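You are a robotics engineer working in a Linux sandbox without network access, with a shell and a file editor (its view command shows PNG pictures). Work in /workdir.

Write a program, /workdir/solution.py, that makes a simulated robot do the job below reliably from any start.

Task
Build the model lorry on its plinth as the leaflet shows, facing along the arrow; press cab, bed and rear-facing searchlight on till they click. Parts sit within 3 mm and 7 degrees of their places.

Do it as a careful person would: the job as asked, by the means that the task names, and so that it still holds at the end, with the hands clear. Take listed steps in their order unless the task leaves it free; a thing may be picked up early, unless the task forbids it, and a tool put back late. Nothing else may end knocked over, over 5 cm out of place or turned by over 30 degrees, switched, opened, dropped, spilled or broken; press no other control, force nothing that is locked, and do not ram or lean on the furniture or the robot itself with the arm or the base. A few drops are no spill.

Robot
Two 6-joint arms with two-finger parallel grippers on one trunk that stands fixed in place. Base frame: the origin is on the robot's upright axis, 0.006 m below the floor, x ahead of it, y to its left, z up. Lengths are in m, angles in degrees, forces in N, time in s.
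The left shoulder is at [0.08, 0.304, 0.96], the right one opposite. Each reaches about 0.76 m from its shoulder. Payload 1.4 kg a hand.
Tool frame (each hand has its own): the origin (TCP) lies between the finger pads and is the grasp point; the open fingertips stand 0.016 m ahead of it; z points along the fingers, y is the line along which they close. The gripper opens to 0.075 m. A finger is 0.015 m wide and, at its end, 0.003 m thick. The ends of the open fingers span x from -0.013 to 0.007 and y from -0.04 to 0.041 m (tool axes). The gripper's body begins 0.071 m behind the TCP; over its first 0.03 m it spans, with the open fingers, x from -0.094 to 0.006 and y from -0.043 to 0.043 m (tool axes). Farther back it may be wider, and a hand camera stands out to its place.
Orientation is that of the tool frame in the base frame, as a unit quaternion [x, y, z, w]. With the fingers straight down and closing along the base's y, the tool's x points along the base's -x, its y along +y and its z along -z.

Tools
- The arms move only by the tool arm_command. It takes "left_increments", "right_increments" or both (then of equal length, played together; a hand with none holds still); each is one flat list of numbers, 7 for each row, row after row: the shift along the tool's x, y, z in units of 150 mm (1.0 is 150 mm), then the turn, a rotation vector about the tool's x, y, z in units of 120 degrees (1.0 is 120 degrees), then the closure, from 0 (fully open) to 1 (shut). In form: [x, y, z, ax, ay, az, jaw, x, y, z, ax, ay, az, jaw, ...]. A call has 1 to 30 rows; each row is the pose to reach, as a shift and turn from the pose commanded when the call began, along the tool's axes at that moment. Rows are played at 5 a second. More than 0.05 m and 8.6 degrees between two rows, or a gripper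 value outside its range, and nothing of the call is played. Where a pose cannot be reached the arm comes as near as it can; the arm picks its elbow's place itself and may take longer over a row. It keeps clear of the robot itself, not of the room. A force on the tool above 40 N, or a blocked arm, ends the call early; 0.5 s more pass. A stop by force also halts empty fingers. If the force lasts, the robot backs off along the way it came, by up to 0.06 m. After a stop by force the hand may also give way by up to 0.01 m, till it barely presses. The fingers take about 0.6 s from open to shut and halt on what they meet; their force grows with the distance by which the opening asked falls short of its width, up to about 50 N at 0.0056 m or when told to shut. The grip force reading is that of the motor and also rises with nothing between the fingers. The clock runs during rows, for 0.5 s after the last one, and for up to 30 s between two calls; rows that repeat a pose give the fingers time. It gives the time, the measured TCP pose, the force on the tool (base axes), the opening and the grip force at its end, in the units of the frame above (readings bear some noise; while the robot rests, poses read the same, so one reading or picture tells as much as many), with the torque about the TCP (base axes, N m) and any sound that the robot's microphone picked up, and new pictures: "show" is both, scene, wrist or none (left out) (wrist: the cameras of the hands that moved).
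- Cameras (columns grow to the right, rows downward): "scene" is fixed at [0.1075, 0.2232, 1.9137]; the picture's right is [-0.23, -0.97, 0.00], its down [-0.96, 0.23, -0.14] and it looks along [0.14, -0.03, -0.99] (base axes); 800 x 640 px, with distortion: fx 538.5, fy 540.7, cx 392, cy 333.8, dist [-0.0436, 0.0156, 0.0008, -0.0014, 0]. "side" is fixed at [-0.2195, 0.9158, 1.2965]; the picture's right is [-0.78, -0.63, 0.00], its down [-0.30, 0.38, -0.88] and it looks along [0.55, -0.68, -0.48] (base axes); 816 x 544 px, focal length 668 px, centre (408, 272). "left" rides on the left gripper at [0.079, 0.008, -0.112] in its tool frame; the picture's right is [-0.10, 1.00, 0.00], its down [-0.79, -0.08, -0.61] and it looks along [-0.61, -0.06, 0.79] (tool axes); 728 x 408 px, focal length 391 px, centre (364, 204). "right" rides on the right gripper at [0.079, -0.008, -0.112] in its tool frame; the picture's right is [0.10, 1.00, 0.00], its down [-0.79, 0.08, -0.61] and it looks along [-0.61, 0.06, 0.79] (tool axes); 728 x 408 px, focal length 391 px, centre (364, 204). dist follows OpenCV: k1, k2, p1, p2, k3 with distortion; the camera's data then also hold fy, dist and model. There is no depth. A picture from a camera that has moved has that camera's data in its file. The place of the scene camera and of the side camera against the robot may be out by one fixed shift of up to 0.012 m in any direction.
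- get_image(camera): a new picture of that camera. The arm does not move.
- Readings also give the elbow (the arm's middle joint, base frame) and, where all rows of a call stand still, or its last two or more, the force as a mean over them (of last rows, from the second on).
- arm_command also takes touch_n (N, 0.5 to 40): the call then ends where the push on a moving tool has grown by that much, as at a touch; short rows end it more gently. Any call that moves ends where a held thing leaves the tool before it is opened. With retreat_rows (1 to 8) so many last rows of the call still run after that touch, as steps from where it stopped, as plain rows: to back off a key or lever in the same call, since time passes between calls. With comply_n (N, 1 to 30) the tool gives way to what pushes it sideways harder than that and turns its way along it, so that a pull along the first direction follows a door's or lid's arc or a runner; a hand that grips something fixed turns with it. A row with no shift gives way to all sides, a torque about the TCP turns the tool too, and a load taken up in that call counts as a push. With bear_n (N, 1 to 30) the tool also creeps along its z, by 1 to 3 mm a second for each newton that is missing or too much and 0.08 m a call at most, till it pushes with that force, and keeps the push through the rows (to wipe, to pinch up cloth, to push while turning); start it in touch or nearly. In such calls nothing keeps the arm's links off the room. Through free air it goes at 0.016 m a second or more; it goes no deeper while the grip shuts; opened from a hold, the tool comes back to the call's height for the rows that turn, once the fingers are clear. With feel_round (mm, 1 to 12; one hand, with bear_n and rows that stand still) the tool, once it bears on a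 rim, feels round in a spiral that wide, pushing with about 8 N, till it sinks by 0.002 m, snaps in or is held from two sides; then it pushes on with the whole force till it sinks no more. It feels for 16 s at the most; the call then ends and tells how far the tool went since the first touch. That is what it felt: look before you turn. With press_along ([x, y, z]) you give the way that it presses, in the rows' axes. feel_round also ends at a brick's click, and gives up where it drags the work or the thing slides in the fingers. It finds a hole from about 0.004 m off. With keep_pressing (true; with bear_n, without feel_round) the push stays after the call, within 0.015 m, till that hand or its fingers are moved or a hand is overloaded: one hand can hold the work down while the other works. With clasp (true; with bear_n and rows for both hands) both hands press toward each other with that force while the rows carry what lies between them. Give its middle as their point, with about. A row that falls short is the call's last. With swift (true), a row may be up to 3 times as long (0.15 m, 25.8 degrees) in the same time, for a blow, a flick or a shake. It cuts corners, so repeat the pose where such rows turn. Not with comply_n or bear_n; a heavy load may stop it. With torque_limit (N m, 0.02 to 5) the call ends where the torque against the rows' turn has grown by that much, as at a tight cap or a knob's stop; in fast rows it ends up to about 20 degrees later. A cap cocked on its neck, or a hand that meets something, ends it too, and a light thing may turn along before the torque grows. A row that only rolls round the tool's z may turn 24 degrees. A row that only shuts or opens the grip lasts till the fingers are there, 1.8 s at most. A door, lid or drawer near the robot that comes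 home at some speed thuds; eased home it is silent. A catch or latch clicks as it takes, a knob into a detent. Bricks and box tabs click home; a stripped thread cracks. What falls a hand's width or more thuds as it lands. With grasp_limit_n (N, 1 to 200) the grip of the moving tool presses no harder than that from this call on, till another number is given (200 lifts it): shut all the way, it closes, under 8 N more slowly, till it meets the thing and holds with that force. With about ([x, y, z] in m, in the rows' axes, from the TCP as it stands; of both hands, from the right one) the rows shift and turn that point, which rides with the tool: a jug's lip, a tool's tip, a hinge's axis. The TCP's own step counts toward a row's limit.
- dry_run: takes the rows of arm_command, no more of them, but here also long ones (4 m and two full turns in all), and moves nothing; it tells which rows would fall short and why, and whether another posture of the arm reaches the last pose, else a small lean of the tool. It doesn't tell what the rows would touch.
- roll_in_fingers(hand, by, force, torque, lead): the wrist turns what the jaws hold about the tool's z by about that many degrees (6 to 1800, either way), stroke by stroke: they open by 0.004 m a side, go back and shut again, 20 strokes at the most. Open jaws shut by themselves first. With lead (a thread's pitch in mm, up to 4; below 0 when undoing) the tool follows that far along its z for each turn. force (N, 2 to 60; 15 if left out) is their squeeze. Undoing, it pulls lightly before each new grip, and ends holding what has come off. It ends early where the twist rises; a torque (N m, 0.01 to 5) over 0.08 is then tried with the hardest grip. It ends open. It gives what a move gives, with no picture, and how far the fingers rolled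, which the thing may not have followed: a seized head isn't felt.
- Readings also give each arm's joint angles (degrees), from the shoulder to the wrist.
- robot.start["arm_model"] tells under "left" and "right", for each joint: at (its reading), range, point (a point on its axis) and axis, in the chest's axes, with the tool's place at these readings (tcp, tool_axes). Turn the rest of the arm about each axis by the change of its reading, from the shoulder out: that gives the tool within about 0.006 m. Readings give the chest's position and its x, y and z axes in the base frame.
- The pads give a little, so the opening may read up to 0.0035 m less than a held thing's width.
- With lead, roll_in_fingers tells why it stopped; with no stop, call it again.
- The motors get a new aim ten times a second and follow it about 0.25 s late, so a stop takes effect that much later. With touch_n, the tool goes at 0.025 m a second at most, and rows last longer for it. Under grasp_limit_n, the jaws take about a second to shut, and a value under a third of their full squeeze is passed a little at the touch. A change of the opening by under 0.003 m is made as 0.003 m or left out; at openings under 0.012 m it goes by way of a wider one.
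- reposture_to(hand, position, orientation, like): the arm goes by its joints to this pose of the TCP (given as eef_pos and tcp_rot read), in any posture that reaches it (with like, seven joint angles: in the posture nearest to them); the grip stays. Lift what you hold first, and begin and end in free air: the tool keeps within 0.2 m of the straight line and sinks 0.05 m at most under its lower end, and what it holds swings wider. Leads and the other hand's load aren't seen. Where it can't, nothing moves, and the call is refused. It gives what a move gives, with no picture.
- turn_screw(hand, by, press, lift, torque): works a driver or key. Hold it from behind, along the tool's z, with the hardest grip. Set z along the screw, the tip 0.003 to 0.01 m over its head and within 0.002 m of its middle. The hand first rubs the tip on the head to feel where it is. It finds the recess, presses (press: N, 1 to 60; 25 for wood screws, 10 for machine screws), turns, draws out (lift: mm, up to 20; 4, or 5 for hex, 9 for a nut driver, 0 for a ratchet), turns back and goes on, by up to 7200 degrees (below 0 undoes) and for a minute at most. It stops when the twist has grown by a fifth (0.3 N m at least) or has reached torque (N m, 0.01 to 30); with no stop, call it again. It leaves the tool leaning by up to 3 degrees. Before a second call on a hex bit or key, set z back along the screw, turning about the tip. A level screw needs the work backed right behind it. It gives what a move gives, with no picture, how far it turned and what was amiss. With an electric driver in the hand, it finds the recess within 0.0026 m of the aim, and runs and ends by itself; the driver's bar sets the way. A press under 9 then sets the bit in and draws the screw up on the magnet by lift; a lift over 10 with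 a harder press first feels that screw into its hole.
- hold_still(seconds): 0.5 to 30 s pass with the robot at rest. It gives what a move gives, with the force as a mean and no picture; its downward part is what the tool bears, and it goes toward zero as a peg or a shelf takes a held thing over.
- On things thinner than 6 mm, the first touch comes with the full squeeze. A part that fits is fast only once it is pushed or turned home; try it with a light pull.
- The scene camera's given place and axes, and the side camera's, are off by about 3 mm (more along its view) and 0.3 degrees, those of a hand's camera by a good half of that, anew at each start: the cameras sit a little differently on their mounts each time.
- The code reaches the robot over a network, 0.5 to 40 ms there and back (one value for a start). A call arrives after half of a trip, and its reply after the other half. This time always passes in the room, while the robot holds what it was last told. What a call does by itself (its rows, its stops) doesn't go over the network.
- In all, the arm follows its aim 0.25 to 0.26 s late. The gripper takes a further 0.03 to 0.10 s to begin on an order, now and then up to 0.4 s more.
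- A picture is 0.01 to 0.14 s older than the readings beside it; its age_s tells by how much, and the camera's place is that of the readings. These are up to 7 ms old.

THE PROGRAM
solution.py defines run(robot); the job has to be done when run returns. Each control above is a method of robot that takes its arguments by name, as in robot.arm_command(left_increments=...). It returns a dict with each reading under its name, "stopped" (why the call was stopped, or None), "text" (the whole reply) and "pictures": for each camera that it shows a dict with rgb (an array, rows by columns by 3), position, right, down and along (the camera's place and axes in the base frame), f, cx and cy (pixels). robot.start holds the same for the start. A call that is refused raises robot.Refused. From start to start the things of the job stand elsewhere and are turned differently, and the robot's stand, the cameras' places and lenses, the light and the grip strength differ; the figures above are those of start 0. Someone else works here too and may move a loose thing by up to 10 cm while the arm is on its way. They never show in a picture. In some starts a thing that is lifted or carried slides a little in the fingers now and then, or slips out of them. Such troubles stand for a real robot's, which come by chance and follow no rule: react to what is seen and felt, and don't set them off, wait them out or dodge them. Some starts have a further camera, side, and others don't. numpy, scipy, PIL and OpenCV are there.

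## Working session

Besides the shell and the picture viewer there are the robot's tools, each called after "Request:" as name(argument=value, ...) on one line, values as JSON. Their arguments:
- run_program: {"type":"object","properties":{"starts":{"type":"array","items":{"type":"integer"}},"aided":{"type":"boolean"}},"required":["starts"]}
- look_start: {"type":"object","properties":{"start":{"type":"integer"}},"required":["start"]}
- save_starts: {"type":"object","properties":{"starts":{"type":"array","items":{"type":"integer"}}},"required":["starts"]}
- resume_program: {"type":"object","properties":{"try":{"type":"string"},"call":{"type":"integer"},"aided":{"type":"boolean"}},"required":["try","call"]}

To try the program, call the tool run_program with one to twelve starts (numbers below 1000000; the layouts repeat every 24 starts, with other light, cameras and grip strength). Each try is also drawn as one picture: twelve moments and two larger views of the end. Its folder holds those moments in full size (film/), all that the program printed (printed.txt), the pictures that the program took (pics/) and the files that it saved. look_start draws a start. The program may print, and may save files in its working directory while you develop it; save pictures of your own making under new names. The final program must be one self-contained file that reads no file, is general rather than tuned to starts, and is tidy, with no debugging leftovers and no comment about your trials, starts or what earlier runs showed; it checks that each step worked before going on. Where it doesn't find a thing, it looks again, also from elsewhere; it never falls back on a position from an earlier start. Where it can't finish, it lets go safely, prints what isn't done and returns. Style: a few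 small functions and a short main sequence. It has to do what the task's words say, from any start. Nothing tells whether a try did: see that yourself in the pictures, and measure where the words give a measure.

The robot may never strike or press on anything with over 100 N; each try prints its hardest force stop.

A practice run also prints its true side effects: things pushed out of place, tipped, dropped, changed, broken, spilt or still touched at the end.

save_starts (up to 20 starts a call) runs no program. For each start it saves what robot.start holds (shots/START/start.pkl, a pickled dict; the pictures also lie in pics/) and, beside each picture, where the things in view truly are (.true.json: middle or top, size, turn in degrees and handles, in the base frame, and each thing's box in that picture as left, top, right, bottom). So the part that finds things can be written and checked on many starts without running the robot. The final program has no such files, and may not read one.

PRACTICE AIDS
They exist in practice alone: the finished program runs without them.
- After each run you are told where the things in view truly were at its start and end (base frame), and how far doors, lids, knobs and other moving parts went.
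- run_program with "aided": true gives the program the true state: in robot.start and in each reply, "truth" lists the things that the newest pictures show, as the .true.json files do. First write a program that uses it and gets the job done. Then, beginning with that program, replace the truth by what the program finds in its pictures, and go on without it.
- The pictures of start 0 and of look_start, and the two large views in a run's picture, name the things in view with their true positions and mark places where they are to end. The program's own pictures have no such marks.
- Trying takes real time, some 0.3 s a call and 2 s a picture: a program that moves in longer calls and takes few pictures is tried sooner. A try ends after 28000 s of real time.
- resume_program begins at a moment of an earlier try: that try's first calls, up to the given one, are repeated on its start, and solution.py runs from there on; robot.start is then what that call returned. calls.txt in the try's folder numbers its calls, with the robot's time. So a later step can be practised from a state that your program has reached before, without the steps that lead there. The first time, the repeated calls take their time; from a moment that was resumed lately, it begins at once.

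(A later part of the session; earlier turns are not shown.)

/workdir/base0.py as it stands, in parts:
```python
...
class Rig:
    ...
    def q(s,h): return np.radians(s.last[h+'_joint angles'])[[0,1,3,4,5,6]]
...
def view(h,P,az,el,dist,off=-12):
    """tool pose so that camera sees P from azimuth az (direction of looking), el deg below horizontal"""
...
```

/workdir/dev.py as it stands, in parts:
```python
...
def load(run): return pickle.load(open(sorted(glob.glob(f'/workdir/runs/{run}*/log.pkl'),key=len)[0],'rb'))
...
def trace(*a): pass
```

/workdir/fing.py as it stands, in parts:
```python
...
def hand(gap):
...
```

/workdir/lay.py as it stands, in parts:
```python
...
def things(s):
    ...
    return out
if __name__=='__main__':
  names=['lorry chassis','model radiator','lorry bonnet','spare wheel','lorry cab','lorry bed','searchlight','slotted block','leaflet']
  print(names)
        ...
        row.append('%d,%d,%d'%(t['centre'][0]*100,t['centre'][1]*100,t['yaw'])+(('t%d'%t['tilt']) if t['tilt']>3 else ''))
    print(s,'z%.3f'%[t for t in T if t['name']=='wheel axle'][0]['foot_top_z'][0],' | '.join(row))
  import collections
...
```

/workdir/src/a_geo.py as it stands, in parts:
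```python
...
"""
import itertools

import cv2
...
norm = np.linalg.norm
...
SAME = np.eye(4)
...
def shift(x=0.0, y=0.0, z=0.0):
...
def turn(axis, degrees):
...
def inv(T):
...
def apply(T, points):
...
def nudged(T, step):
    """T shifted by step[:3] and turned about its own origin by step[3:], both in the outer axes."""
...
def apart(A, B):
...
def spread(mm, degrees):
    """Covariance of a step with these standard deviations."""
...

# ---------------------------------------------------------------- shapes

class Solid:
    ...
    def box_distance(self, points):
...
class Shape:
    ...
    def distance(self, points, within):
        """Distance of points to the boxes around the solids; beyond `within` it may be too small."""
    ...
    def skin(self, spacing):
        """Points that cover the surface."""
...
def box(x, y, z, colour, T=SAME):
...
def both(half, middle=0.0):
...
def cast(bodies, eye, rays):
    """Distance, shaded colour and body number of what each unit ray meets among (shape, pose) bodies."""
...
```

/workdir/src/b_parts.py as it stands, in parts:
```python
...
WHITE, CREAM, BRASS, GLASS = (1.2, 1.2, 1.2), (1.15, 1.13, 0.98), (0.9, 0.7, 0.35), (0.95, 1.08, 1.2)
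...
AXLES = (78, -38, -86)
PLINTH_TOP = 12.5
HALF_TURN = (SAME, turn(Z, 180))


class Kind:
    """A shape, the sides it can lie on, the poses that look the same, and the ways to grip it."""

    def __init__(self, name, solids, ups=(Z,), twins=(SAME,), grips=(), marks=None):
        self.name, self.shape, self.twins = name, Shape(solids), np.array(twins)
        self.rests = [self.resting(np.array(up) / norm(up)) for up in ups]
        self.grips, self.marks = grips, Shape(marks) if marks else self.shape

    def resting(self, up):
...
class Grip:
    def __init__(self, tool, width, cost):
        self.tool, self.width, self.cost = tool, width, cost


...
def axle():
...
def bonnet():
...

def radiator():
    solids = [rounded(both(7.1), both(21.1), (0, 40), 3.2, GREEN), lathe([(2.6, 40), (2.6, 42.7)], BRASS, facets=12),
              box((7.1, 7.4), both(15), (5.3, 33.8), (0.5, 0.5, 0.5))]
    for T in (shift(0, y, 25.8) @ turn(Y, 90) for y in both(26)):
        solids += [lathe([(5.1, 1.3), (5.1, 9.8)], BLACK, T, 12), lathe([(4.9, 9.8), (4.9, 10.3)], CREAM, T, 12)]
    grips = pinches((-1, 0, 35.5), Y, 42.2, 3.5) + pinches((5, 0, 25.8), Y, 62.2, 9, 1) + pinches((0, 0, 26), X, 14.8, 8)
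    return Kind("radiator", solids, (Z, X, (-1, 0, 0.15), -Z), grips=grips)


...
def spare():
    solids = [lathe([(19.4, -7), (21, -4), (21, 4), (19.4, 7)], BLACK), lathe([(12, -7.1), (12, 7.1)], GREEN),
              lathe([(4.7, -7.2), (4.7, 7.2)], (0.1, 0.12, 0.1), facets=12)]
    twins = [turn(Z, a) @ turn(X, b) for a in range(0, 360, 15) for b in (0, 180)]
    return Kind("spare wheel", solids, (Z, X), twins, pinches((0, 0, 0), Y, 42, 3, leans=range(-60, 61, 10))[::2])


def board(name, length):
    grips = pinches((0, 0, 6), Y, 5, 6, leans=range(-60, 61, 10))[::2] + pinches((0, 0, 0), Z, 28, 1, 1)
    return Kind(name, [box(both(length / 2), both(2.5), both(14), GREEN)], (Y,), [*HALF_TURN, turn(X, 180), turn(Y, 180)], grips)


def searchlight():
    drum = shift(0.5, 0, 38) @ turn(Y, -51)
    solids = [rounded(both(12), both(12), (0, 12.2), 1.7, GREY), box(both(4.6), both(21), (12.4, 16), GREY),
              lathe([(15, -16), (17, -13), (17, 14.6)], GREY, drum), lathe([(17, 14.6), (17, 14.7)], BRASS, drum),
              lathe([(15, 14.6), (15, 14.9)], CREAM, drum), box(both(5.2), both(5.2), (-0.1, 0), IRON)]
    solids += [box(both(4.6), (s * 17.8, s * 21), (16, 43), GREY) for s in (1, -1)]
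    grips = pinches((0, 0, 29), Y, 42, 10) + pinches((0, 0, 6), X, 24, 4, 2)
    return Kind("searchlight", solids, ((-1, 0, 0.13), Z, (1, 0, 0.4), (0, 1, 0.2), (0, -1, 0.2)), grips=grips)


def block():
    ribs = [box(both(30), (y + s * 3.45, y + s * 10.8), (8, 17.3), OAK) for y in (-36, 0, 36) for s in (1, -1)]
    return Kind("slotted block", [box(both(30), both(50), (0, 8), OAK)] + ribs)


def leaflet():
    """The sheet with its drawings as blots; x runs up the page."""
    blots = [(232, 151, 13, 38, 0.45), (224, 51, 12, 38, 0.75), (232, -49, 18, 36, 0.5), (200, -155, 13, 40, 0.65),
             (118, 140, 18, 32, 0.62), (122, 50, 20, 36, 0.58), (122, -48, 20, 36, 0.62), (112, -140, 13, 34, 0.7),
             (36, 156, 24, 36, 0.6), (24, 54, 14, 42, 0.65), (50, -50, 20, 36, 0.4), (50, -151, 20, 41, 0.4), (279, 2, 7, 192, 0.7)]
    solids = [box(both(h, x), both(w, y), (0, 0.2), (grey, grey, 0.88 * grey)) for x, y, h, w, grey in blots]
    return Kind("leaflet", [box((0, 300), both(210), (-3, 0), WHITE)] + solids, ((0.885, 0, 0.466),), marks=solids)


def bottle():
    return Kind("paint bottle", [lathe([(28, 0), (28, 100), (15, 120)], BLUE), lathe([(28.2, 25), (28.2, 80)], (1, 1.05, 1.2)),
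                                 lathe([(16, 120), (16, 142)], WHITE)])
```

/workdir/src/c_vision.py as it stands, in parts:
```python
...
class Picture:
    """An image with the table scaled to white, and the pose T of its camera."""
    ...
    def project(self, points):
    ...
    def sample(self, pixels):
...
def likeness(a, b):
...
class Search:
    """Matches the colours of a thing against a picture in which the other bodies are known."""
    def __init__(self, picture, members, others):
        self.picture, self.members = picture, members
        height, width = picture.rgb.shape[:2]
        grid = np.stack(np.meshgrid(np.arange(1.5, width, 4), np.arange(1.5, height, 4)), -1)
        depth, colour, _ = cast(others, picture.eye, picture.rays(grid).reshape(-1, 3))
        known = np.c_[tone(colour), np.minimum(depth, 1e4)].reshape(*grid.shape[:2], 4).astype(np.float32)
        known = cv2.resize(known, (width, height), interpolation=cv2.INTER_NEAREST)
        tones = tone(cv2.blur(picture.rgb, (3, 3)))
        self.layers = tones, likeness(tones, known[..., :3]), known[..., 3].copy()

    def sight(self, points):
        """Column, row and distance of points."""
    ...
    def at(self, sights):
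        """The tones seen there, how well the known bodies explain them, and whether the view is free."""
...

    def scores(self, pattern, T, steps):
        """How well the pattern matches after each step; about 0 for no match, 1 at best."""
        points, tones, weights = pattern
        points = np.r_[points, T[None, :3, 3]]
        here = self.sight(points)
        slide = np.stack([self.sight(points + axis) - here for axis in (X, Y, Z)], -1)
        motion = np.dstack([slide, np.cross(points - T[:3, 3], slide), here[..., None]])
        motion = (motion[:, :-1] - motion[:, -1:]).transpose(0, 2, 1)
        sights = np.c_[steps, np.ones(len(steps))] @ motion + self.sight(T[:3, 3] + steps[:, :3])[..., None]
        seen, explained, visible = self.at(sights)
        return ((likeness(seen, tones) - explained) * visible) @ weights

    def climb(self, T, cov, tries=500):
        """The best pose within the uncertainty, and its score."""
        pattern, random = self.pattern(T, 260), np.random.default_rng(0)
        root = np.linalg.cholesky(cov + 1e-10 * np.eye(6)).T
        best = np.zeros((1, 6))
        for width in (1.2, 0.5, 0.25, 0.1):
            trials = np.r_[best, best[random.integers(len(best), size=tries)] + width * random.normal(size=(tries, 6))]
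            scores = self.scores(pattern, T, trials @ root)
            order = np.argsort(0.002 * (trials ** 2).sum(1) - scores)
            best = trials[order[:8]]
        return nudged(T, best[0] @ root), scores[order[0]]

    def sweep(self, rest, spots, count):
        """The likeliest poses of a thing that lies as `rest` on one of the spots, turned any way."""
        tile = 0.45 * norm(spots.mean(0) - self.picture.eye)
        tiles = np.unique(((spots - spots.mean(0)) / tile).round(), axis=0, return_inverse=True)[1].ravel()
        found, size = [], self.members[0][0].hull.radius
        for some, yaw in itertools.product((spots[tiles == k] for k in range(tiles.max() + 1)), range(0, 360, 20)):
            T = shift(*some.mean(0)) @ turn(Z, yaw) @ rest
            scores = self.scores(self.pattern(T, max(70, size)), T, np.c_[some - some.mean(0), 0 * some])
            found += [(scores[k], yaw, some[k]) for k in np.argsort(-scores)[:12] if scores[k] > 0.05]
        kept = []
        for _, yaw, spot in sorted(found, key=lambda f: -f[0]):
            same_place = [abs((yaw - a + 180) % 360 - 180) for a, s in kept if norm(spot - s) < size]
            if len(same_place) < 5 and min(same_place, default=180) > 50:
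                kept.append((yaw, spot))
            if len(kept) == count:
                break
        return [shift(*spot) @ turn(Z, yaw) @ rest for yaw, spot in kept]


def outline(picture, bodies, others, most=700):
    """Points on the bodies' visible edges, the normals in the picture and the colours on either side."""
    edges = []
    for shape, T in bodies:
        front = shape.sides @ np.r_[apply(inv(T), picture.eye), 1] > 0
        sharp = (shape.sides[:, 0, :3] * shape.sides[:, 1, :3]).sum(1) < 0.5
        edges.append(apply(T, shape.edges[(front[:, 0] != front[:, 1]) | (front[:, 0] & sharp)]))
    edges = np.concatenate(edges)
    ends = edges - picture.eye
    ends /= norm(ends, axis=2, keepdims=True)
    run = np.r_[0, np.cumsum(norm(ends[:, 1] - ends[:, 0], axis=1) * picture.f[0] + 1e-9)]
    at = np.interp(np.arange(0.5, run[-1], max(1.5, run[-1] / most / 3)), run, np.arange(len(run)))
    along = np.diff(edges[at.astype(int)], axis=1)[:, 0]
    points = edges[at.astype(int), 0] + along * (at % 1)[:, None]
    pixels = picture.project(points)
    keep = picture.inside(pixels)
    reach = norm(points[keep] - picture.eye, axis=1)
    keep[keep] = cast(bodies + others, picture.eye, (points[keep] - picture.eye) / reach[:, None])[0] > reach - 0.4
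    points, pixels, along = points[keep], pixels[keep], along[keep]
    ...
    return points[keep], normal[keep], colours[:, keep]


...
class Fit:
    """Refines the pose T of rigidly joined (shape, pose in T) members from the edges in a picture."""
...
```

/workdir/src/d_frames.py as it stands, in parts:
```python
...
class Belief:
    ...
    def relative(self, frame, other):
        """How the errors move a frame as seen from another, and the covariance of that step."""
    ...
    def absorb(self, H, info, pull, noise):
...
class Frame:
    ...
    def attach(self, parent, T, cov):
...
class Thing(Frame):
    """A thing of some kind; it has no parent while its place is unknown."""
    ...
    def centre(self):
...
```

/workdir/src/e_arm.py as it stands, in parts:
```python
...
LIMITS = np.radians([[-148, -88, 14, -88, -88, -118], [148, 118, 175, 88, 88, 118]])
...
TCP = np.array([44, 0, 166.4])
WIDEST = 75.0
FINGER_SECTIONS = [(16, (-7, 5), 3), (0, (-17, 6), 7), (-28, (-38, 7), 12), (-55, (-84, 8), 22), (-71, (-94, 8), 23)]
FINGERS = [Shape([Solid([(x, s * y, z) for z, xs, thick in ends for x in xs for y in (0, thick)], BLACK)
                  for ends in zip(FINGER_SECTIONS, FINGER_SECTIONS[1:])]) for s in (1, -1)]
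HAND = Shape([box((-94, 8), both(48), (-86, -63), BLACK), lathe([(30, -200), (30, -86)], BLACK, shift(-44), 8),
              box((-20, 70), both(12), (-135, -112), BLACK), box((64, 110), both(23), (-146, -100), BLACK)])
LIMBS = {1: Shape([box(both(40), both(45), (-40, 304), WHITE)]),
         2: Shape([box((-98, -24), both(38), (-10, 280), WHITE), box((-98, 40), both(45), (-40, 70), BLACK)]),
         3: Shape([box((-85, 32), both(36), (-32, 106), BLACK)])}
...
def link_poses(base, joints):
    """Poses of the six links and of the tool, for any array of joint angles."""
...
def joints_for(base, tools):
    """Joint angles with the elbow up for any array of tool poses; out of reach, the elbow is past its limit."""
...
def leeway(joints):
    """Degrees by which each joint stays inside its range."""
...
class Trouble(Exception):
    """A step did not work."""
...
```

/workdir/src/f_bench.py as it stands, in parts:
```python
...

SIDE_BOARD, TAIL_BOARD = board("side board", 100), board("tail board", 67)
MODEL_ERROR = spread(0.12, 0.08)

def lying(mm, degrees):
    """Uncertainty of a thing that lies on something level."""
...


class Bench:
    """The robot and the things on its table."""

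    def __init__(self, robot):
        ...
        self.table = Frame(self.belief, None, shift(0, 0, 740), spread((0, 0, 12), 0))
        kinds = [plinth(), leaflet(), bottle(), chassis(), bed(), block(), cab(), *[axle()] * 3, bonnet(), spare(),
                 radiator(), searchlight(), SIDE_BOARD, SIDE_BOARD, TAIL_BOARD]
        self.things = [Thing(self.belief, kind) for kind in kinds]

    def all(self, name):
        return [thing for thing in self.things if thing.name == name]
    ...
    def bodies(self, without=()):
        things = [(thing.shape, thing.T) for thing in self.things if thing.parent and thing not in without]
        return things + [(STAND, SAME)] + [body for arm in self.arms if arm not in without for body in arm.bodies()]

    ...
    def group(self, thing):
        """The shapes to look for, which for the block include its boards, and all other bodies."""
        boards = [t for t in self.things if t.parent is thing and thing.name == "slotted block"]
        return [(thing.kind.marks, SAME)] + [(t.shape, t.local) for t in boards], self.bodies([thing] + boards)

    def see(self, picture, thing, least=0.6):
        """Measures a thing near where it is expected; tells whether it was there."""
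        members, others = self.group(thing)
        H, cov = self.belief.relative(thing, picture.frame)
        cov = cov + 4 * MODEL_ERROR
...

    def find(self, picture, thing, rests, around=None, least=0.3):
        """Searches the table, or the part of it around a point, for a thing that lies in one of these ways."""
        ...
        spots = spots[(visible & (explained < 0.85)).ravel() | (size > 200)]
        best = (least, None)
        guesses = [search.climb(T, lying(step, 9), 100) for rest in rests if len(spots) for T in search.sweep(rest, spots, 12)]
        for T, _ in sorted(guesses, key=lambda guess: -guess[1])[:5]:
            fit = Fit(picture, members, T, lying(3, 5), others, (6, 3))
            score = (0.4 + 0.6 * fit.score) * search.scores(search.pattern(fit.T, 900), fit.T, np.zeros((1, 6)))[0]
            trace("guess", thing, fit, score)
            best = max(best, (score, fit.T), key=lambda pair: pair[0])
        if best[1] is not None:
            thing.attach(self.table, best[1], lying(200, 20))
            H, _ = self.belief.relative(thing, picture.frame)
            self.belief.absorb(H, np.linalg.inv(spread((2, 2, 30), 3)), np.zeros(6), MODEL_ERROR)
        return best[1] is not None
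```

View /workdir/v/a.png

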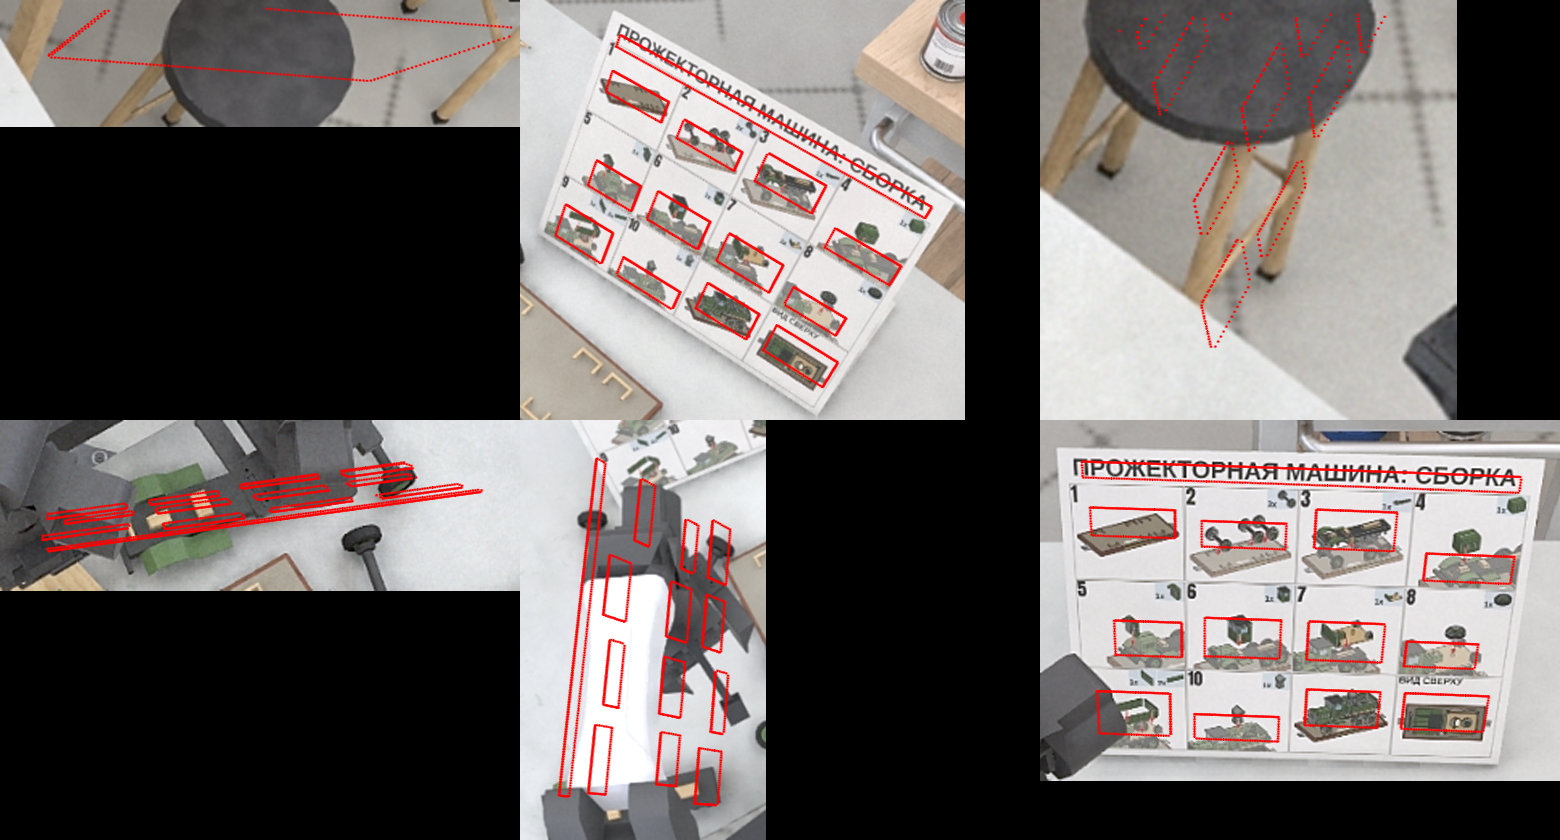

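```bash
cd /workdir && cat > lf2.py <<'E'
from dev import *
from lay import things
# sheet pose by edge fit, then mean print
sh=Shape([box((0,297),both(210),(-3,0),(1.3,1.3,1.3))]); acc=[]
ref=None
for s in (10,6,11,23,0,20,14):
    st=pickle.load(open(f'shots/{s}/start.pkl','rb')); p=Picture(st['pictures']['scene'])
    t=[t for t in things(s) if t['name']=='leaflet'][0]
    T=shift(t['centre'][0]*1000,t['centre'][1]*1000,t['foot_top_z'][0]*1000)@turn(Z,t['yaw']+90)@shift(-95,0,2)@turn(Y,-62.3)
    u,v=np.meshgrid(np.arange(209.5,-210,-1.),np.arange(296.5,0,-1.)); P=np.stack([v,u,0*u],-1)
    g=lambda T:cv2.GaussianBlur(p.sample(p.project(apply(T,P))).mean(2),(0,0),2)
    if ref is None: ref=g(T); T0=T
    from scipy.optimize import minimize
    f=lambda x:np.minimum(np.abs(g(nudged(T,np.r_[x[:3],0,0,x[3]/200]))-ref),.3).mean()
    x=minimize(f,np.zeros(4),method='Powell',options=dict(xtol=.1,ftol=.01)).x; print(s,x); acc.append(g(nudged(T,np.r_[x[:3],0,0,x[3]/200])))
m=np.median(acc,0); cv2.imwrite('v/a.png',np.clip(m*200,0,255))
c=cv2.resize(m,(20,14),interpolation=cv2.INTER_AREA); d=np.clip((c.max()-c)/(c.max()-c.min())*9.4,0,9).round().astype(int)
print(' '.join(''.join(map(str,r)) for r in d))
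E
python3 lf2.py
```

```text
10 [ 0. -0. -0.  0.]
6 [ 3.   -8.62  2.08  1.38]
11 [  1.28 -21.94  29.34   1.49]
23 [ 16.89 -16.5   -7.12   1.94]
0 [9.42 0.79 0.4  1.38]
20 [ -0.15 -12.33  -3.61   3.01]
14 [ 0.71 -5.95  0.57  1.99]
22332223233333233322 10001100241002300153 13573115413563104212 37531254525665116452 10001342113421146663 30014211251113412252 11201013011121111111 11534027213751214311 13765266756661464411 43444532343332344422 21321111121464122222 25741014115998399772 56641256417753277652 65552445421111211112[ WARN:0@10.371] global loadsave.cpp:1063 imwrite_ Unsupported depth image for selected encoder is fallbacked to CV_8U.
```

View /workdir/v/a.png

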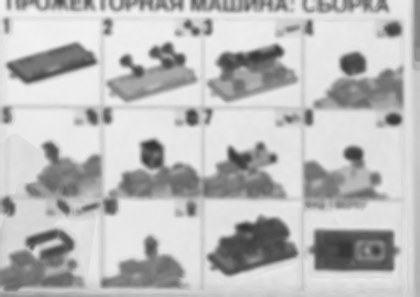

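```bash
cd /workdir && cat > lf2.py <<'E'
from dev import *
from lay import things
from scipy.optimize import least_squares
acc=[]
for s,o,C in ((6,(384,0),[(411,29),(746,26),(747,276),(410,271)]),(10,(768,0),[(787,29),(1122,28),(1123,279),(784,276)]),(11,(1152,0),[(1179,31),(1515,33),(1521,283),(1178,279)])):
    st=pickle.load(open(f'shots/{s}/start.pkl','rb')); p=Picture(st['pictures']['scene'])
    t=[t for t in things(s) if t['name']=='leaflet'][0]
    B=shift(t['centre'][0]*1000,t['centre'][1]*1000,t['foot_top_z'][0]*1000)@turn(Z,t['yaw']+90); T=B@shift(-88,0,0)@turn(Y,-61.3)
    c=(np.array(C)-o)/.8; uv=p.project(apply(T,np.c_[340-c[:,1],240-c[:,0],0*c[:,0]])); K=[(297,210,0),(297,-210,0),(0,-210,0),(0,210,0)]
    r=least_squares(lambda x:(p.project(apply(nudged(T,x),K))-uv).ravel(),np.zeros(6)); T=nudged(T,r.x); print(r.fun,apply(inv(B)@T,K).ravel())
    u,v=np.meshgrid(np.arange(209.5,-210,-1.),np.arange(296.5,0,-1.)); acc.append(p.sample(p.project(apply(T,np.stack([v,u,0*u],-1)))).mean(2))
c=cv2.resize(np.median(acc,0),(20,14),interpolation=cv2.INTER_AREA); d=np.clip((c.max()-c)/(c.max()-c.min())*9.4,0,9).round().astype(int)
R=[''.join(map(str,r)) for r in d]
txt='LEAFLET_INK = """'+'\n                 '.join(' '.join(R[i:i+4]) for i in range(0,14,4))+'"""\n'
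s=open('src/b_parts.py').read()
s=s.replace('HALF_TURN = (SAME, turn(Z, 180))\n','HALF_TURN = (SAME, turn(Z, 180))\n'+txt)
a=s.index('def leaflet'); b=s.index('def bottle')
s=s[:a]+'''def leaflet():
    return Kind("leaflet", [box((0, 300), both(210), (-3, 0), WHITE)], ((0.885, 0, 0.466),))


'''+s[b:]
s=s.replace("grips=(), marks=None):","grips=()):").replace("        self.grips, self.marks = grips, Shape(marks) if marks else self.shape\n","        self.grips = grips\n")
open('src/b_parts.py','w').write(s)
E
python3 lf2.py; python3 - <<'E'
s=open('/workdir/src/c_vision.py').read()
a=s.index('    def scores('); b=s.index('    def climb(')
s=s[:a]+'''    def sights(self, points, T, steps):
        points = np.r_[points, T[None, :3, 3]]
        here = self.sight(points)
        slide = np.stack([self.sight(points + axis) - here for axis in (X, Y, Z)], -1)
        motion = np.dstack([slide, np.cross(points - T[:3, 3], slide), here[..., None]])
        motion = (motion[:, :-1] - motion[:, -1:]).transpose(0, 2, 1)
        return np.c_[steps, np.ones(len(steps))] @ motion + self.sight(T[:3, 3] + steps[:, :3])[..., None]

    def scores(self, pattern, T, steps):
        """How well the pattern matches after each step; about 0 for no match, 1 at best."""
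        points, tones, weights = pattern
        seen, explained, visible = self.at(self.sights(points, T, steps))
        return ((likeness(seen, tones) - explained) * visible) @ weights

    def polish(self, T):
        fit = Fit(self.picture, self.members, T, lying(3, 5), self.others, (8, 6, 3))
        return fit.T, (0.4 + 0.6 * fit.score) * self.scores(self.pattern(fit.T, 900), fit.T, np.zeros((1, 6)))[0]

'''+s[b:]
s=s.replace("self.picture, self.members = picture, members","self.picture, self.members, self.others = picture, members, others")
s=s.replace('''def outline(picture''','''class LeafletSearch(Search):
    """Matches the leaflet by how dark its print is in each square of the page."""

    def pattern(self, T, count):
        ink = np.array([list(row) for row in LEAFLET_INK.split()], float)
        squares = [(286.4 - 21.2 * row, 199.5 - 21 * column, 0) for row, column in np.ndindex(ink.shape)]
        return apply(T, squares), (ink - ink.mean()).ravel()

    def scores(self, pattern, T, steps):
        points, ink = pattern
        seen, _, visible = self.at(self.sights(points, T, steps))
        light = seen[..., 0] * visible
        light -= visible * (light.sum(1) / (visible.sum(1) + 1e-3))[:, None]
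        return -light @ ink / (norm(light, axis=1) + 2) / norm(ink)

    def polish(self, T):
        T, score = self.climb(T, lying(4, 2), 100)
        return T, score ** 2


def outline(picture''',1)
open('/workdir/src/c_vision.py','w').write(s)
s=open('/workdir/src/f_bench.py').read()
ly=s[s.index('def lying'):s.index('class Bench')]; s=s.replace(ly,'')
s=s.replace("thing.kind.marks","thing.shape")
s=s.replace('''        members, others = self.group(thing)
        search, size = Search(picture, members, others), thing.shape.hull.radius''','''        search = (LeafletSearch if thing.name == "leaflet" else Search)(picture, *self.group(thing))
        size = thing.shape.hull.radius''')
a=s.index('        best = (least, None)')
s=s[:a]+'''        guesses = [search.climb(T, lying(step, 9), 100) for rest in rests if len(spots) for T in search.sweep(rest, spots, 12)]
        guesses = [search.polish(T) for T, _ in sorted(guesses, key=lambda guess: -guess[1])[:4 + len(rests)]]
        T, score = max(guesses, key=lambda guess: guess[1], default=(SAME, 0))
        trace("find", picture, thing, T, score, guesses)
        if score >= least:
            thing.attach(self.table, T, lying(200, 20))
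            H, _ = self.belief.relative(thing, picture.frame)
            self.belief.absorb(H, np.linalg.inv(spread((2, 2, 300), (30, 30, 3))), np.zeros(6), MODEL_ERROR)
        return score >= least


'''
open('/workdir/src/f_bench.py','w').write(s)
s=open('/workdir/src/a_geo.py').read()
s=s.replace('# ---------------------------------------------------------------- shapes',ly+'# ---------------------------------------------------------------- shapes')
open('/workdir/src/a_geo.py','w').write(s)
E
cd /workdir; cat > t3.py <<'E'
import dev
from dev import *
class R: pass
G=[]
dev.trace=lambda k,*a:G.append(a)
for s in range(24):
    r=R(); r.start=pickle.load(open(f'shots/{s}/start.pkl','rb')); b=Bench(r); p=Picture(r.start['pictures']['scene'],b.overhead)
    t=b['leaflet']; t0=time.time(); b.find(p,t,t.kind.rests,least=.1); g=G[-1]
    print(s,'%.1fs %.2f %.2f'%(time.time()-t0,g[3],max([x[1] for x in g[4] if apart(x[0],g[2])[0]>30]+[0])),t.centre[:2].round(),round(np.degrees(np.arctan2(-t.T[0,1],t.T[1,1]))),end=' | ')
E
python3 t3.py
```

```text
[-0.59 -0.87  0.16  1.63  0.33 -1.79  0.21  0.91] [  61.2   206.51  264.57   61.59 -213.49  262.93  -93.19 -212.64    9.45  -93.58  207.36   11.1 ]
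[-0.38 -0.57  0.14  1.13  0.24 -1.33  0.07  0.67] [  58.18  216.09  267.73   61.18 -203.85  261.    -97.3  -200.95    9.83 -100.3   218.98   16.56]
[ 0.51 -0.35 -0.42  0.37  0.74 -0.56 -0.84  0.54] [  56.43  205.17  269.07   54.89 -214.71  278.78  -92.28 -220.14   20.87  -90.74  199.75   11.15]
0 0.6s 0.54 0.12 [692. 327.] 15 | 1 0.7s 0.57 0.12 [687. -60.] 6 | 2 0.7s 0.58 0.13 [754. -12.] 11 | 3 0.6s 0.63 0.12 [751. 267.] 5 | 4 0.7s 0.59 0.15 [ 804. -134.] -9 | 5 0.7s 0.64 0.15 [ 731. -228.] -20 | 6 0.6s 0.60 0.15 [714. 152.] 15 | 7 0.7s 0.56 0.15 [854.  25.] -17 | 8 0.6s 0.65 0.15 [ 727. -119.] -2 | 9 0.7s 0.61 0.11 [798. -28.] -3 | 10 0.6s 0.59 0.19 [723. 168.] 15 | 11 0.6s 0.64 0.11 [668.  41.] -1 | 12 0.7s 0.63 0.12 [762.  27.] -16 | 13 0.7s 0.59 0.12 [759. 118.] 4 | 14 0.6s 0.44 0.11 [668. 271.] -7 | 15 0.6s 0.59 0.14 [ 678. -147.] -14 | 16 0.6s 0.61 0.13 [751. -47.] 7 | 17 0.5s 0.57 0.11 [723. -22.] -16 | 18 0.6s 0.43 0.12 [781. -55.] -4 | 19 0.6s 0.57 0.17 [ 787. -263.] -20 | 20 0.6s 0.17 0.11 [705.  41.] 11 | 21 0.6s 0.59 0.15 [824.  43.] 3 | 22 0.7s 0.61 0.14 [816. -15.] -5 | 23 0.6s 0.59 0.17 [693.  78.] 14 | 
```

```bash
cd /workdir && python3 - <<'E'
s=open('/workdir/src/c_vision.py').read()
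s=s.replace('''        for some, yaw in itertools.product((spots[tiles == k] for k in range(tiles.max() + 1)), range(0, 360, 20)):''','''        yaws = np.linspace(0, 360, int(max(18, size / 4)), endpoint=False)
        for some, yaw in itertools.product((spots[tiles == k] for k in range(tiles.max() + 1)), yaws):''')
open('/workdir/src/c_vision.py','w').write(s)
s=open('/workdir/src/f_bench.py').read()
s=s.replace("*[axle()] * 3, bonnet(), spare(),","spare(), *[axle()] * 3, bonnet(),")
s=s.replace("        self.things = [Thing(self.belief, kind) for kind in kinds]\n","        self.things = [Thing(self.belief, kind) for kind in kinds]\n        self.ground = None\n")
open('/workdir/src/f_bench.py','w').write(s)
s=open('/workdir/src/a_geo.py').read()
s=s.replace("import itertools\n","import functools\nimport itertools\n")
open('/workdir/src/a_geo.py','w').write(s)
s=open('/workdir/src/b_parts.py').read()
s=s.replace("        self.tool, self.width, self.cost = tool, width, cost\n","        self.tool, self.width, self.cost, self.opening = tool, width, cost, min(width + 15, WIDEST)\n")
s=s.replace("PLINTH_TOP = 12.5\n","PLINTH_TOP = 12.5\nWIDEST = 75.0\n").replace("GREEN)], (Y,), [*HALF","GREEN)], (Y, Z), [*HALF")
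open('/workdir/src/b_parts.py','w').write(s)
s=open('/workdir/src/e_arm.py').read()
s=s.replace("WIDEST = 75.0\n","")
open('/workdir/src/e_arm.py','w').write(s)
E
cat > src/g_plan.py <<'E'
# ---------------------------------------------------------------- planning

FINGER_SKINS = [(Shape(f.solids[:2]).skin(6), Shape(f.solids[2:]).skin(16)) for f in FINGERS]
HAND_SKINS = [Shape([solid]).skin(20) for solid in HAND.solids]
LIMB_SKINS = {k: shape.skin(40) for k, shape in LIMBS.items()}
LIMB_SKINS[1] = LIMB_SKINS[1][LIMB_SKINS[1][:, 2] > 150]


def hand_pieces(tools, gaps):
    """The hand as (points, poses, padding) pieces."""
    pieces = [(points, tools, 4) for points in HAND_SKINS]
    for (tip, root), s in zip(FINGER_SKINS, (1, -1)):
        poses = tools.copy()
        poses[:, :3, 3] += s * np.reshape(gaps, (-1, 1)) / 2 * tools[:, :3, 1]
        pieces += [(tip, poses, 0), (root, poses, 2)]
    return pieces


def least_gaps(pieces, obstacles, floor, enough):
    """For each pose, how near the pieces come to the obstacles and the floor, up to `enough`."""
    least = np.full(len(pieces[0][1]), float(enough))
    obstacles = [(shape, inv(T)) for shape, T in obstacles]
    for points, poses, padding in pieces:
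        middle = (points.min(0) + points.max(0)) / 2
        middles, radius = poses[:, :3] @ np.r_[middle, 1], norm(points - middle, axis=1).max() + padding
        least = np.minimum(least, (poses[:, 2, :3] @ points.T).min(1) + poses[:, 2, 3] - floor - padding)
        for shape, back in obstacles:
            near = shape.hull.box_distance(apply(back, middles)) - radius < np.where(least > -8, least, -np.inf)
            if near.any():
                local = back @ poses[near]
                there = points @ local[:, :3, :3].transpose(0, 2, 1) + local[:, None, :3, 3]
                least[near] = np.minimum(least[near], shape.distance(there, least[near, None] + padding).min(1) - padding)
    return least


def clearance(bench, arm, joints, gaps, without=(), enough=30):
    """How far the arm, with what it holds, stays from everything else in each posture."""
    links = link_poses(arm.base, joints)
    held = [thing for thing in bench.things if thing.parent is arm and thing not in without]
    pieces = hand_pieces(links[-1], gaps) + [(points, links[k], 10) for k, points in LIMB_SKINS.items()]
    pieces += [(skin_of(thing.kind), links[-1] @ thing.local, 0) for thing in held]
    return least_gaps(pieces, bench.bodies([arm, *held, *without]), bench.table.T[2, 3], enough)


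@functools.cache
def skin_of(kind):
    return kind.shape.skin(10)


@functools.cache
def grips_of(kind):
    """The grips in which the hand touches the part with its pads alone."""
    tools, widths = np.array([g.tool for g in kind.grips]), np.array([g.width for g in kind.grips])
    room = np.min([least_gaps(hand_pieces(tools, widths + more), [(kind.shape, SAME)], -np.inf, 3) for more in (6, 15)], 0)
    return [Grip(g.tool, g.width, g.cost + 3 - r) for g, r in zip(kind.grips, room) if r > 0.9]


def strain(arm, tools):
    """A cost that grows toward the ends of the joints' ranges and is infinite beyond."""
    joints = joints_for(arm.base, tools)
    room = np.minimum(leeway(joints), leeway(joints - arm.errors[:6])) - (3, 4, 8, 2, 3, 5)
    return np.where(room > 0, 6 / (np.abs(room) + 2), np.inf).sum(-1)


def grip_strain(arm, tools):
    """The strain of working at these poses, with room to lift and to draw back, plus a cost for leaning."""
    cost = (np.degrees(np.arccos(np.clip(-tools[..., 2, 2], -1, 1))) / 30) ** 2
    cost[cost > 8] = np.inf
    some = np.isfinite(cost)
    cost[some] += np.max([strain(arm, T) for T in (tools[some], shift(0, 0, 25) @ tools[some], tools[some] @ shift(0, 0, -25))], 0)
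    return cost


def grip_costs(bench, thing, places, holds):
    """For each (arm, grip), the least cost of holding the thing at one of these places, and which place that is."""
    costs = np.full((len(holds), len(places)), np.inf)
    for arm in bench.arms:
        rows = np.array([k for k, hold in enumerate(holds) if hold[0] is arm], int)
        if len(rows):
            tools = places @ np.array([holds[k][1].tool for k in rows])[:, None]
            cost = grip_strain(arm, tools)
            some = np.isfinite(cost) & (cost <= cost.min(1, keepdims=True) + 4)
            gaps = np.array([holds[k][1].opening for k in rows])[np.nonzero(some)[0]]
            room = np.min([clearance(bench, arm, joints_for(arm.base, tools[some] @ shift(0, 0, -back)), gaps, [thing, *bench.arms], 15)
                           for back in (0, 25)], 0)
            cost[some] += np.where(room > 0.9, 8 / np.maximum(room, 0.9), np.inf)
            costs[rows] = np.where(some, cost, np.inf) + [[holds[k][1].cost] for k in rows]
    return costs.min(1), places[costs.argmin(1)]


def free_places(bench, thing):
    """Poses in which the thing could stand on bare table for a while, and a cost for the unsteady or cramped ones."""
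    spots = np.stack(np.meshgrid(np.arange(200, 700, 15), np.arange(-600, 600, 15), [bench.table.T[2, 3]]), -1).reshape(-1, 3)
    size = norm(np.sort(thing.shape.hull.half)[1:])
    room = np.min([shape.hull.box_distance(apply(inv(T), spots)) for shape, T in bench.bodies([thing, *bench.arms])], 0)
    room = np.minimum(room, 20 - (spots[:, :2] @ bench.ground[:, :2].T + bench.ground[:, 2]).max(1)) - size
    kept = []
    for k in np.argsort(-room):
        if room[k] > 12 and all(norm(spots[k] - spots[i]) > 50 for i in kept):
            kept.append(k)
    places, costs = [], []
    for rest in thing.kind.rests:
        extent = np.ptp(apply(rest, thing.shape.hull.points), axis=0)
        for k, yaw in itertools.product(kept if np.abs(rest[2, :3]).max() > 0.9999 else (), range(0, 360, 30)):
            places.append(shift(*spots[k]) @ turn(Z, yaw + 7 * k) @ rest)
            costs.append(0.3 * (extent[2] / extent[:2].min()) ** 2 + 30 / room[k] + norm(spots[k] - thing.centre) / 400)
    return np.array(places).reshape(-1, 4, 4), np.array(costs)


class Move:
    """An arm takes a thing that lies at `start` in a grip and brings it to `end`."""

    def __init__(self, hold, start, end, final):
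        (self.arm, self.grip), self.start, self.end, self.final = hold, start, end, final


def plan(bench, thing, goal, regrip_cost=4):
    """The first move on the easiest way to the goal, which may set the thing down to change grip or hand."""
    twins, holds = thing.kind.twins, list(itertools.product(bench.arms, grips_of(thing.kind)))
    (first, starts), (last, ends) = (grip_costs(bench, thing, T @ twins, holds) for T in (thing.T, goal))
    direct = (first + last).argmin()
    bound = first[direct] + last[direct]
    if bound > first.min() + last.min() + regrip_cost + 4:
        places, stay = free_places(bench, thing)
        tools = np.array([grip.tool for grip in grips_of(thing.kind)])
        few = twins[:len(twins) // 2] if len(twins) > 4 else twins
        costs = np.hstack([np.min([grip_strain(arm, places[:, None] @ twin @ tools) for twin in few], 0) for arm in bench.arms])
        costs += np.array([grip.cost + 0.5 for _, grip in holds])
        checked = {}
        while len(places) and len(checked) < 150:
            total, stops = cheapest_chain(first, costs, stay + regrip_cost, last)
            if total >= bound:
                break
            if all(stop in checked for stop in stops):
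                trace("plan", thing, total, [(holds[k], places[p]) for p, k in stops])
                return Move(holds[stops[0][1]], starts[stops[0][1]], checked[stops[0]], False)
            for p, k in set(stops) - set(checked):
                (costs[p, k],), (checked[p, k],) = grip_costs(bench, thing, places[p] @ twins, [holds[k]])
    if not np.isfinite(bound):
        raise Trouble(f"no way to bring the {thing.name} to its place")
    trace("plan", thing, bound, [(holds[direct], ends[direct])])
    return Move(holds[direct], starts[direct], ends[direct], True)


def cheapest_chain(first, costs, stay, last):
    """The cheapest way by one to three places, and the (place, hold) pairs at which it sets down and takes up."""
    best, holding, steps = (np.inf, []), first, []
    for _ in range(3):
        arriving = holding + costs
        leaving = (arriving.min(1) + stay)[:, None] + costs
        holding = leaving.min(0)
        steps.append((arriving.argmin(1), leaving.argmin(0)))
        hold, stops = (holding + last).argmin(), []
        for arrived_with, left_from in steps[::-1]:
            place = left_from[hold]
            stops = [(place, arrived_with[place]), (place, hold)] + stops
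            hold = arrived_with[place]
        best = min(best, ((holding + last).min(), stops))
    return best


def route(bench, arm, goal, margin=18):
    """Joint angles along a clear way to the goal; near its ends it may be as tight as they are."""
    start = arm.joints
    tight = np.minimum(clearance(bench, arm, np.array([start, goal]), arm.gap), margin) - 1.5
    random, best = np.random.default_rng(0), (-np.inf, None)
    for attempt in range(70):
        rise = min(attempt, 4) * 40 if attempt < 5 else random.uniform(20, 200)
        vias = []
        for end, other in ((start, goal), (goal, start)):
            aside = random.normal(size=3) * (attempt >= 5) * min(4 * attempt, 70)
            via = joints_for(arm.base, shift(*aside[:2], rise) @ link_poses(arm.base, end)[-1])
            via += (other - end) * random.uniform(0, 0.6, 6) * (random.random(6) < 0.3 * (attempt >= 12))
            vias.append(np.clip(via, LIMITS[0] + (0.1, 0.1, 0.3, 0.1, 0.1, 0.1), LIMITS[1] - 0.07) if attempt else end)
        corners = [start, *vias, goal]
        path = np.concatenate([np.linspace(a, b, int(np.abs((b - a) * (1, 1, 1, 0.7, 0.6, 0.45)).max() / 0.04) + 2)[1:]
                               for a, b in zip(corners, corners[1:])])
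        places = link_poses(arm.base, np.r_[[start], path])[-1][:, :3, 3]
        wanted = np.min([t + 0.15 * norm(places[1:] - end, axis=1) for t, end in zip(tight, places[[0, -1]])], 0)
        slack = (clearance(bench, arm, path, arm.gap, enough=margin) - np.minimum(wanted, margin)).min()
        best = max(best, (slack, path), key=lambda pair: pair[0])
        if best[0] >= -0.005 * margin * attempt:
            return best[1]
    raise Trouble(f"no clear way for the {arm.side} arm")


def viewpoints(bench, arm, points, distance, prefer, margin=20, without=()):
    """Postures, best first, from which the hand's camera sees the points; `prefer` gives a cost for each direction of view."""
    target, mount = points.mean(0), arm.camera.local
    choices = list(itertools.product(range(0, 360, 15), range(15, 86, 10), (-30, 0, 30)))
    ahead = np.array([turn(Z, yaw) @ turn(Y, 90 + down) @ turn(Z, 180 + roll) for yaw, down, roll in choices])
    tools = np.concatenate([shift(*target) @ ahead @ shift(0, 0, -distance * k) @ turn(Y, 25) @ shift(*-mount[:3, 3]) for k in (1, 1.3, 1.7)])
    cost = np.concatenate([prefer(ahead[:, :3, 2]) + np.abs(choices)[:, 2] / 60 + k for k in (0, 2, 5)]) + strain(arm, tools)
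    joints = joints_for(arm.base, tools)
    cost += 0.4 * np.abs(joints - arm.joints).max(1)
    order = np.argsort(cost)[:min(300, np.isfinite(cost).sum())]
    order = order[clearance(bench, arm, joints[order], arm.gap, enough=margin) >= margin][:40]
    others = bench.bodies([arm, *without])
    for k in order:
        eye = (tools[k] @ mount)[:3, 3]
        reach = norm(points - eye, axis=1)
        cost[k] += 6 * np.mean(cast(others, eye, (points - eye) / reach[:, None])[0] < reach - 3)
    return joints[order[np.argsort(cost[order])]]


E
cat > t4.py <<'E'
import dev
from dev import *
from lay import things
class R: pass
G=[]
dev.trace=lambda k,*a:G.append(a)
NM={'axle':'wheel axle','chassis':'lorry chassis','bed':'lorry bed','cab':'lorry cab','bonnet':'lorry bonnet','radiator':'model radiator'}
PL={5:(490,-90,78),13:(489,64,94),14:(437,245,85),22:(545,-45,85)}
def world(s):
    r=R(); r.start=pickle.load(open(f'shots/{s}/start.pkl','rb')); b=Bench(r); p=Picture(r.start['pictures']['scene'],b.overhead); TT=things(s)
    bl=b['slotted block']
    for t,y in zip(b.things[-3:],(-36,0,36)): t.attach(bl,shift(0,y,22),lying(1,1))
    for t in b.things[:-3]:
        tr=[x for x in TT if x['name']==NM.get(t.name,t.name)]; z=b.table.T[2,3]
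        if t.name=='plinth' and s in PL: t.attach(b.table,shift(*PL[s][:2],z)@turn(Z,PL[s][2])@t.kind.rests[0],lying(1,1))
        elif t.name in('plinth','leaflet','slotted block') or not tr: b.find(p,t,t.kind.rests[:1],least=.2)
        else: x=tr[0]; TT.remove(x); t.attach(b.table,shift(x['centre'][0]*1000,x['centre'][1]*1000,z)@turn(Z,x['yaw']+180)@t.kind.rests[0],lying(1,1))
    b.ground=ConvexHull(np.concatenate([apply(t.T,t.shape.hull.points) for t in b.things if t.parent])[:,:2]).equations
    return b
if __name__=='__main__':
  for s in map(int,sys.argv[1:]):
    b=world(s); P=b['plinth'].T; C=P@shift(0,0,39.7); B=C@shift(-58); out=[]; t0=time.time()
    seq=[(t,P@shift(x,0,21)) for t,x in zip(b.all('axle'),AXLES[::-1])]+[(b['chassis'],C),(b['bonnet'],C@shift(76)),(b['radiator'],C@shift(107.6)),(b['cab'],C@shift(28.35)),(b['bed'],B),(b['spare wheel'],B@shift(-18.7,0,23.7))]
    seq+=[(t,B@shift(2.7,y,30.7)) for t,y in zip(b.all('side board'),(-40.2,40.2))]+[(b['tail board'],B@shift(-54.1,0,30.7)@turn(Z,90)),(b['searchlight'],B@shift(23.5,0,32.1))]
    for t,g in seq:
        if t.parent:
          try:
            m=plan(b,t,g); _,c,ch=G[-1]; lean=lambda T:np.degrees(np.arccos(-T[2,2].clip(-1,1))); h=ch[-1][0]
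            out.append('%s %s%d/%d'%(t.name[:3],''.join(x[0][0].side[0] for x in ch[:1]+ch[1::2]),c,lean((m.end if m.final else grip_costs(b,t,g@t.kind.twins,[h])[1][0])@h[1].tool)+.5))
          except Trouble as e:
            H=list(itertools.product(b.arms,grips_of(t.kind))); out.append(t.name[:3]+' FAIL%.0f,%.0f'%tuple(grip_costs(b,t,T@t.kind.twins,H)[0].min() for T in (t.T,g)))
        t.attach(b['plinth'],g,lying(1,1))
    print(s,'%ds'%(time.time()-t0),' '.join(out),flush=True)
E
(python3 t4.py 0 1 4 7 12 > /tmp/o1 & python3 t4.py 13 14 19 21 22 >/tmp/o2; wait; cat /tmp/o1 /tmp/o2)
```

```text
0 10s axl l2/2 axl l3/12 axl l3/12 cha l3/11 bon rl11/2 rad l7/29 cab FAIL1,1 bed l6/2 spa l6/10 sid rl22/11 sid r8/29 tai rl30/12 sea r7/49
1 6s axl l4/18 axl l3/9 axl l3/1 cha l5/21 bon l4/1 rad ll13/1 cab FAIL1,1 bed r4/9 spa l9/20 sid r4/1 sid r4/1 tai FAILinf,6 sea r7/49
4 4s axl r3/11 axl l16/42 axl l6/31 cha FAIL1,3 bon FAILinf,4 rad r9/40 cab FAIL1,3 bed r7/20 spa r13/31 sid r6/10 sid r4/1 tai r10/11 sea r6/50
7 5s axl r5/21 axl l7/35 axl l5/31 cha FAIL1,inf bon FAILinf,4 rad FAIL3,inf cab FAIL1,5 bed r10/39 spa r9/20 sid FAIL2,7 sid r6/19 tai r11/21 sea lr20/49
12 5s axl l5/25 axl l4/20 axl l3/10 cha r3/9 bon FAILinf,3 rad rl14/11 cab rr22/39 bed r4/9 spa l13/30 sid r6/19 sid r9/29 tai FAILinf,6 sea r7/49
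13 1s axl l5/20 axl l3/10 axl l2/0 cha l5/20 bon l3/0 rad rl16/0 cab FAILinf,2 bed l4/10 spa r8/10 sid r7/20 sid r5/10 tai r9/10 sea r8/70
14 7s axl l3/10 axl l3/10 axl l2/0 cha l2/0 bon rl12/0 rad rl14/0 cab rl17/0 bed l4/10 spa l9/20 sid r11/50 sid r9/40 tai rl27/0 sea rl14/0
19 4s axl r8/31 axl r4/21 axl l7/35 cha FAIL1,2 bon r4/21 rad r6/29 cab FAIL1,3 bed r3/2 spa r5/2 sid r5/2 sid r4/2 tai r9/2 sea r7/39
21 3s axl l5/26 axl l8/26 axl l4/21 cha l5/30 bon l4/21 rad l5/1 cab rr23/40 bed r7/30 spa r6/1 sid r8/20 sid r8/30 tai FAILinf,7 sea r6/50
22 6s axl l7/42 axl l14/57 axl l6/30 cha rr22/30 bon l6/30 rad rl16/20 cab FAIL1,3 bed r6/20 spa r6/0 sid r10/40 sid r5/10 tai r10/20 sea FAIL1,3
```

```bash
cd /workdir && cat > t5.py <<'E'
from t4 import *
for s,n in ((4,'bonnet'),(7,'bonnet'),(12,'bonnet'),(13,'cab')):
    b=world(s); t=b[n]; a=b.arms[1]; print(s,t.centre,[(x.name,x.centre.round()) for x in b.things if x.parent and x is not t and norm(x.centre-t.centre)<130])
    for g in grips_of(t.kind):
        T=(t.T@g.tool)[None]; c=grip_strain(a,T)[0]; q=joints_for(a.base,T)
        if np.isfinite(strain(a,T)[0]) and T[0,2,2]<-.4: print(' ',g.width,round(np.degrees(np.arccos(-T[0,2,2]))),T[0,2,0]>0,'%.1f'%c,np.degrees(q[0]).round(),clearance(b,a,q,g.opening,[t,*b.arms]))
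E
python3 t5.py
```

```text
4 [ 637.  -170.   758.1] [('plinth', array([553., -80., 749.]))]
  40 60 False 4.5 [  5.  57.  90. -20. -33. -22.] [-24.03]
  40 50 False 3.3 [  6.  58.  80.  -1. -28. -26.] [-2.62]
  40 40 False 2.3 [  8.  62.  66.  18. -22. -29.] [-3.39]
  40 30 False 1.8 [ 10.  71.  43.  40. -16. -30.] [4.16]
  47 60 False 4.7 [25. 70. 58. 23. 55. 55.] [-24.03]
  47 50 False 3.6 [22. 72. 47. 37. 45. 58.] [-9.82]
  47 40 False 3.5 [20. 79. 29. 53. 36. 59.] [7.59]
  47 40 True 5.1 [  26.   75.   48.   42.   38. -113.] [-1.29]
  47 30 True 4.4 [  24.   77.   40.   52.   28. -113.] [4.01]
7 [ 740.  -290.   758.1] []
  47 50 False 3.6 [ 5. 80. 34. 18. 19. 16.] [-6.91]
  47 60 False 4.6 [ 6. 73. 57. -7. 22. 13.] [-24.03]
12 [ 738.  -313.   758.1] [('slotted block', array([ 612., -297.,  749.])), ('side board', array([ 612., -297.,  762.])), ('tail board', array([ 646., -308.,  762.]))]
  47 50 False 3.4 [-2. 75. 45. 10. -6. -5.] [-6.34]
  47 60 False 4.5 [ -3.  70.  64. -14.  -8.  -4.] [-24.03]
13 [ 696.   -295.    763.58] []
  66.2 40 False 2.4 [ 3. 70. 48. 22.  9.  5.] [-0.3]
  66.2 50 False 3.3 [ 3. 63. 69. -2. 10.  3.] [-6.28]
  66.2 60 False 4.5 [  3.  61.  82. -23.  11.   2.] [-22.6]
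```

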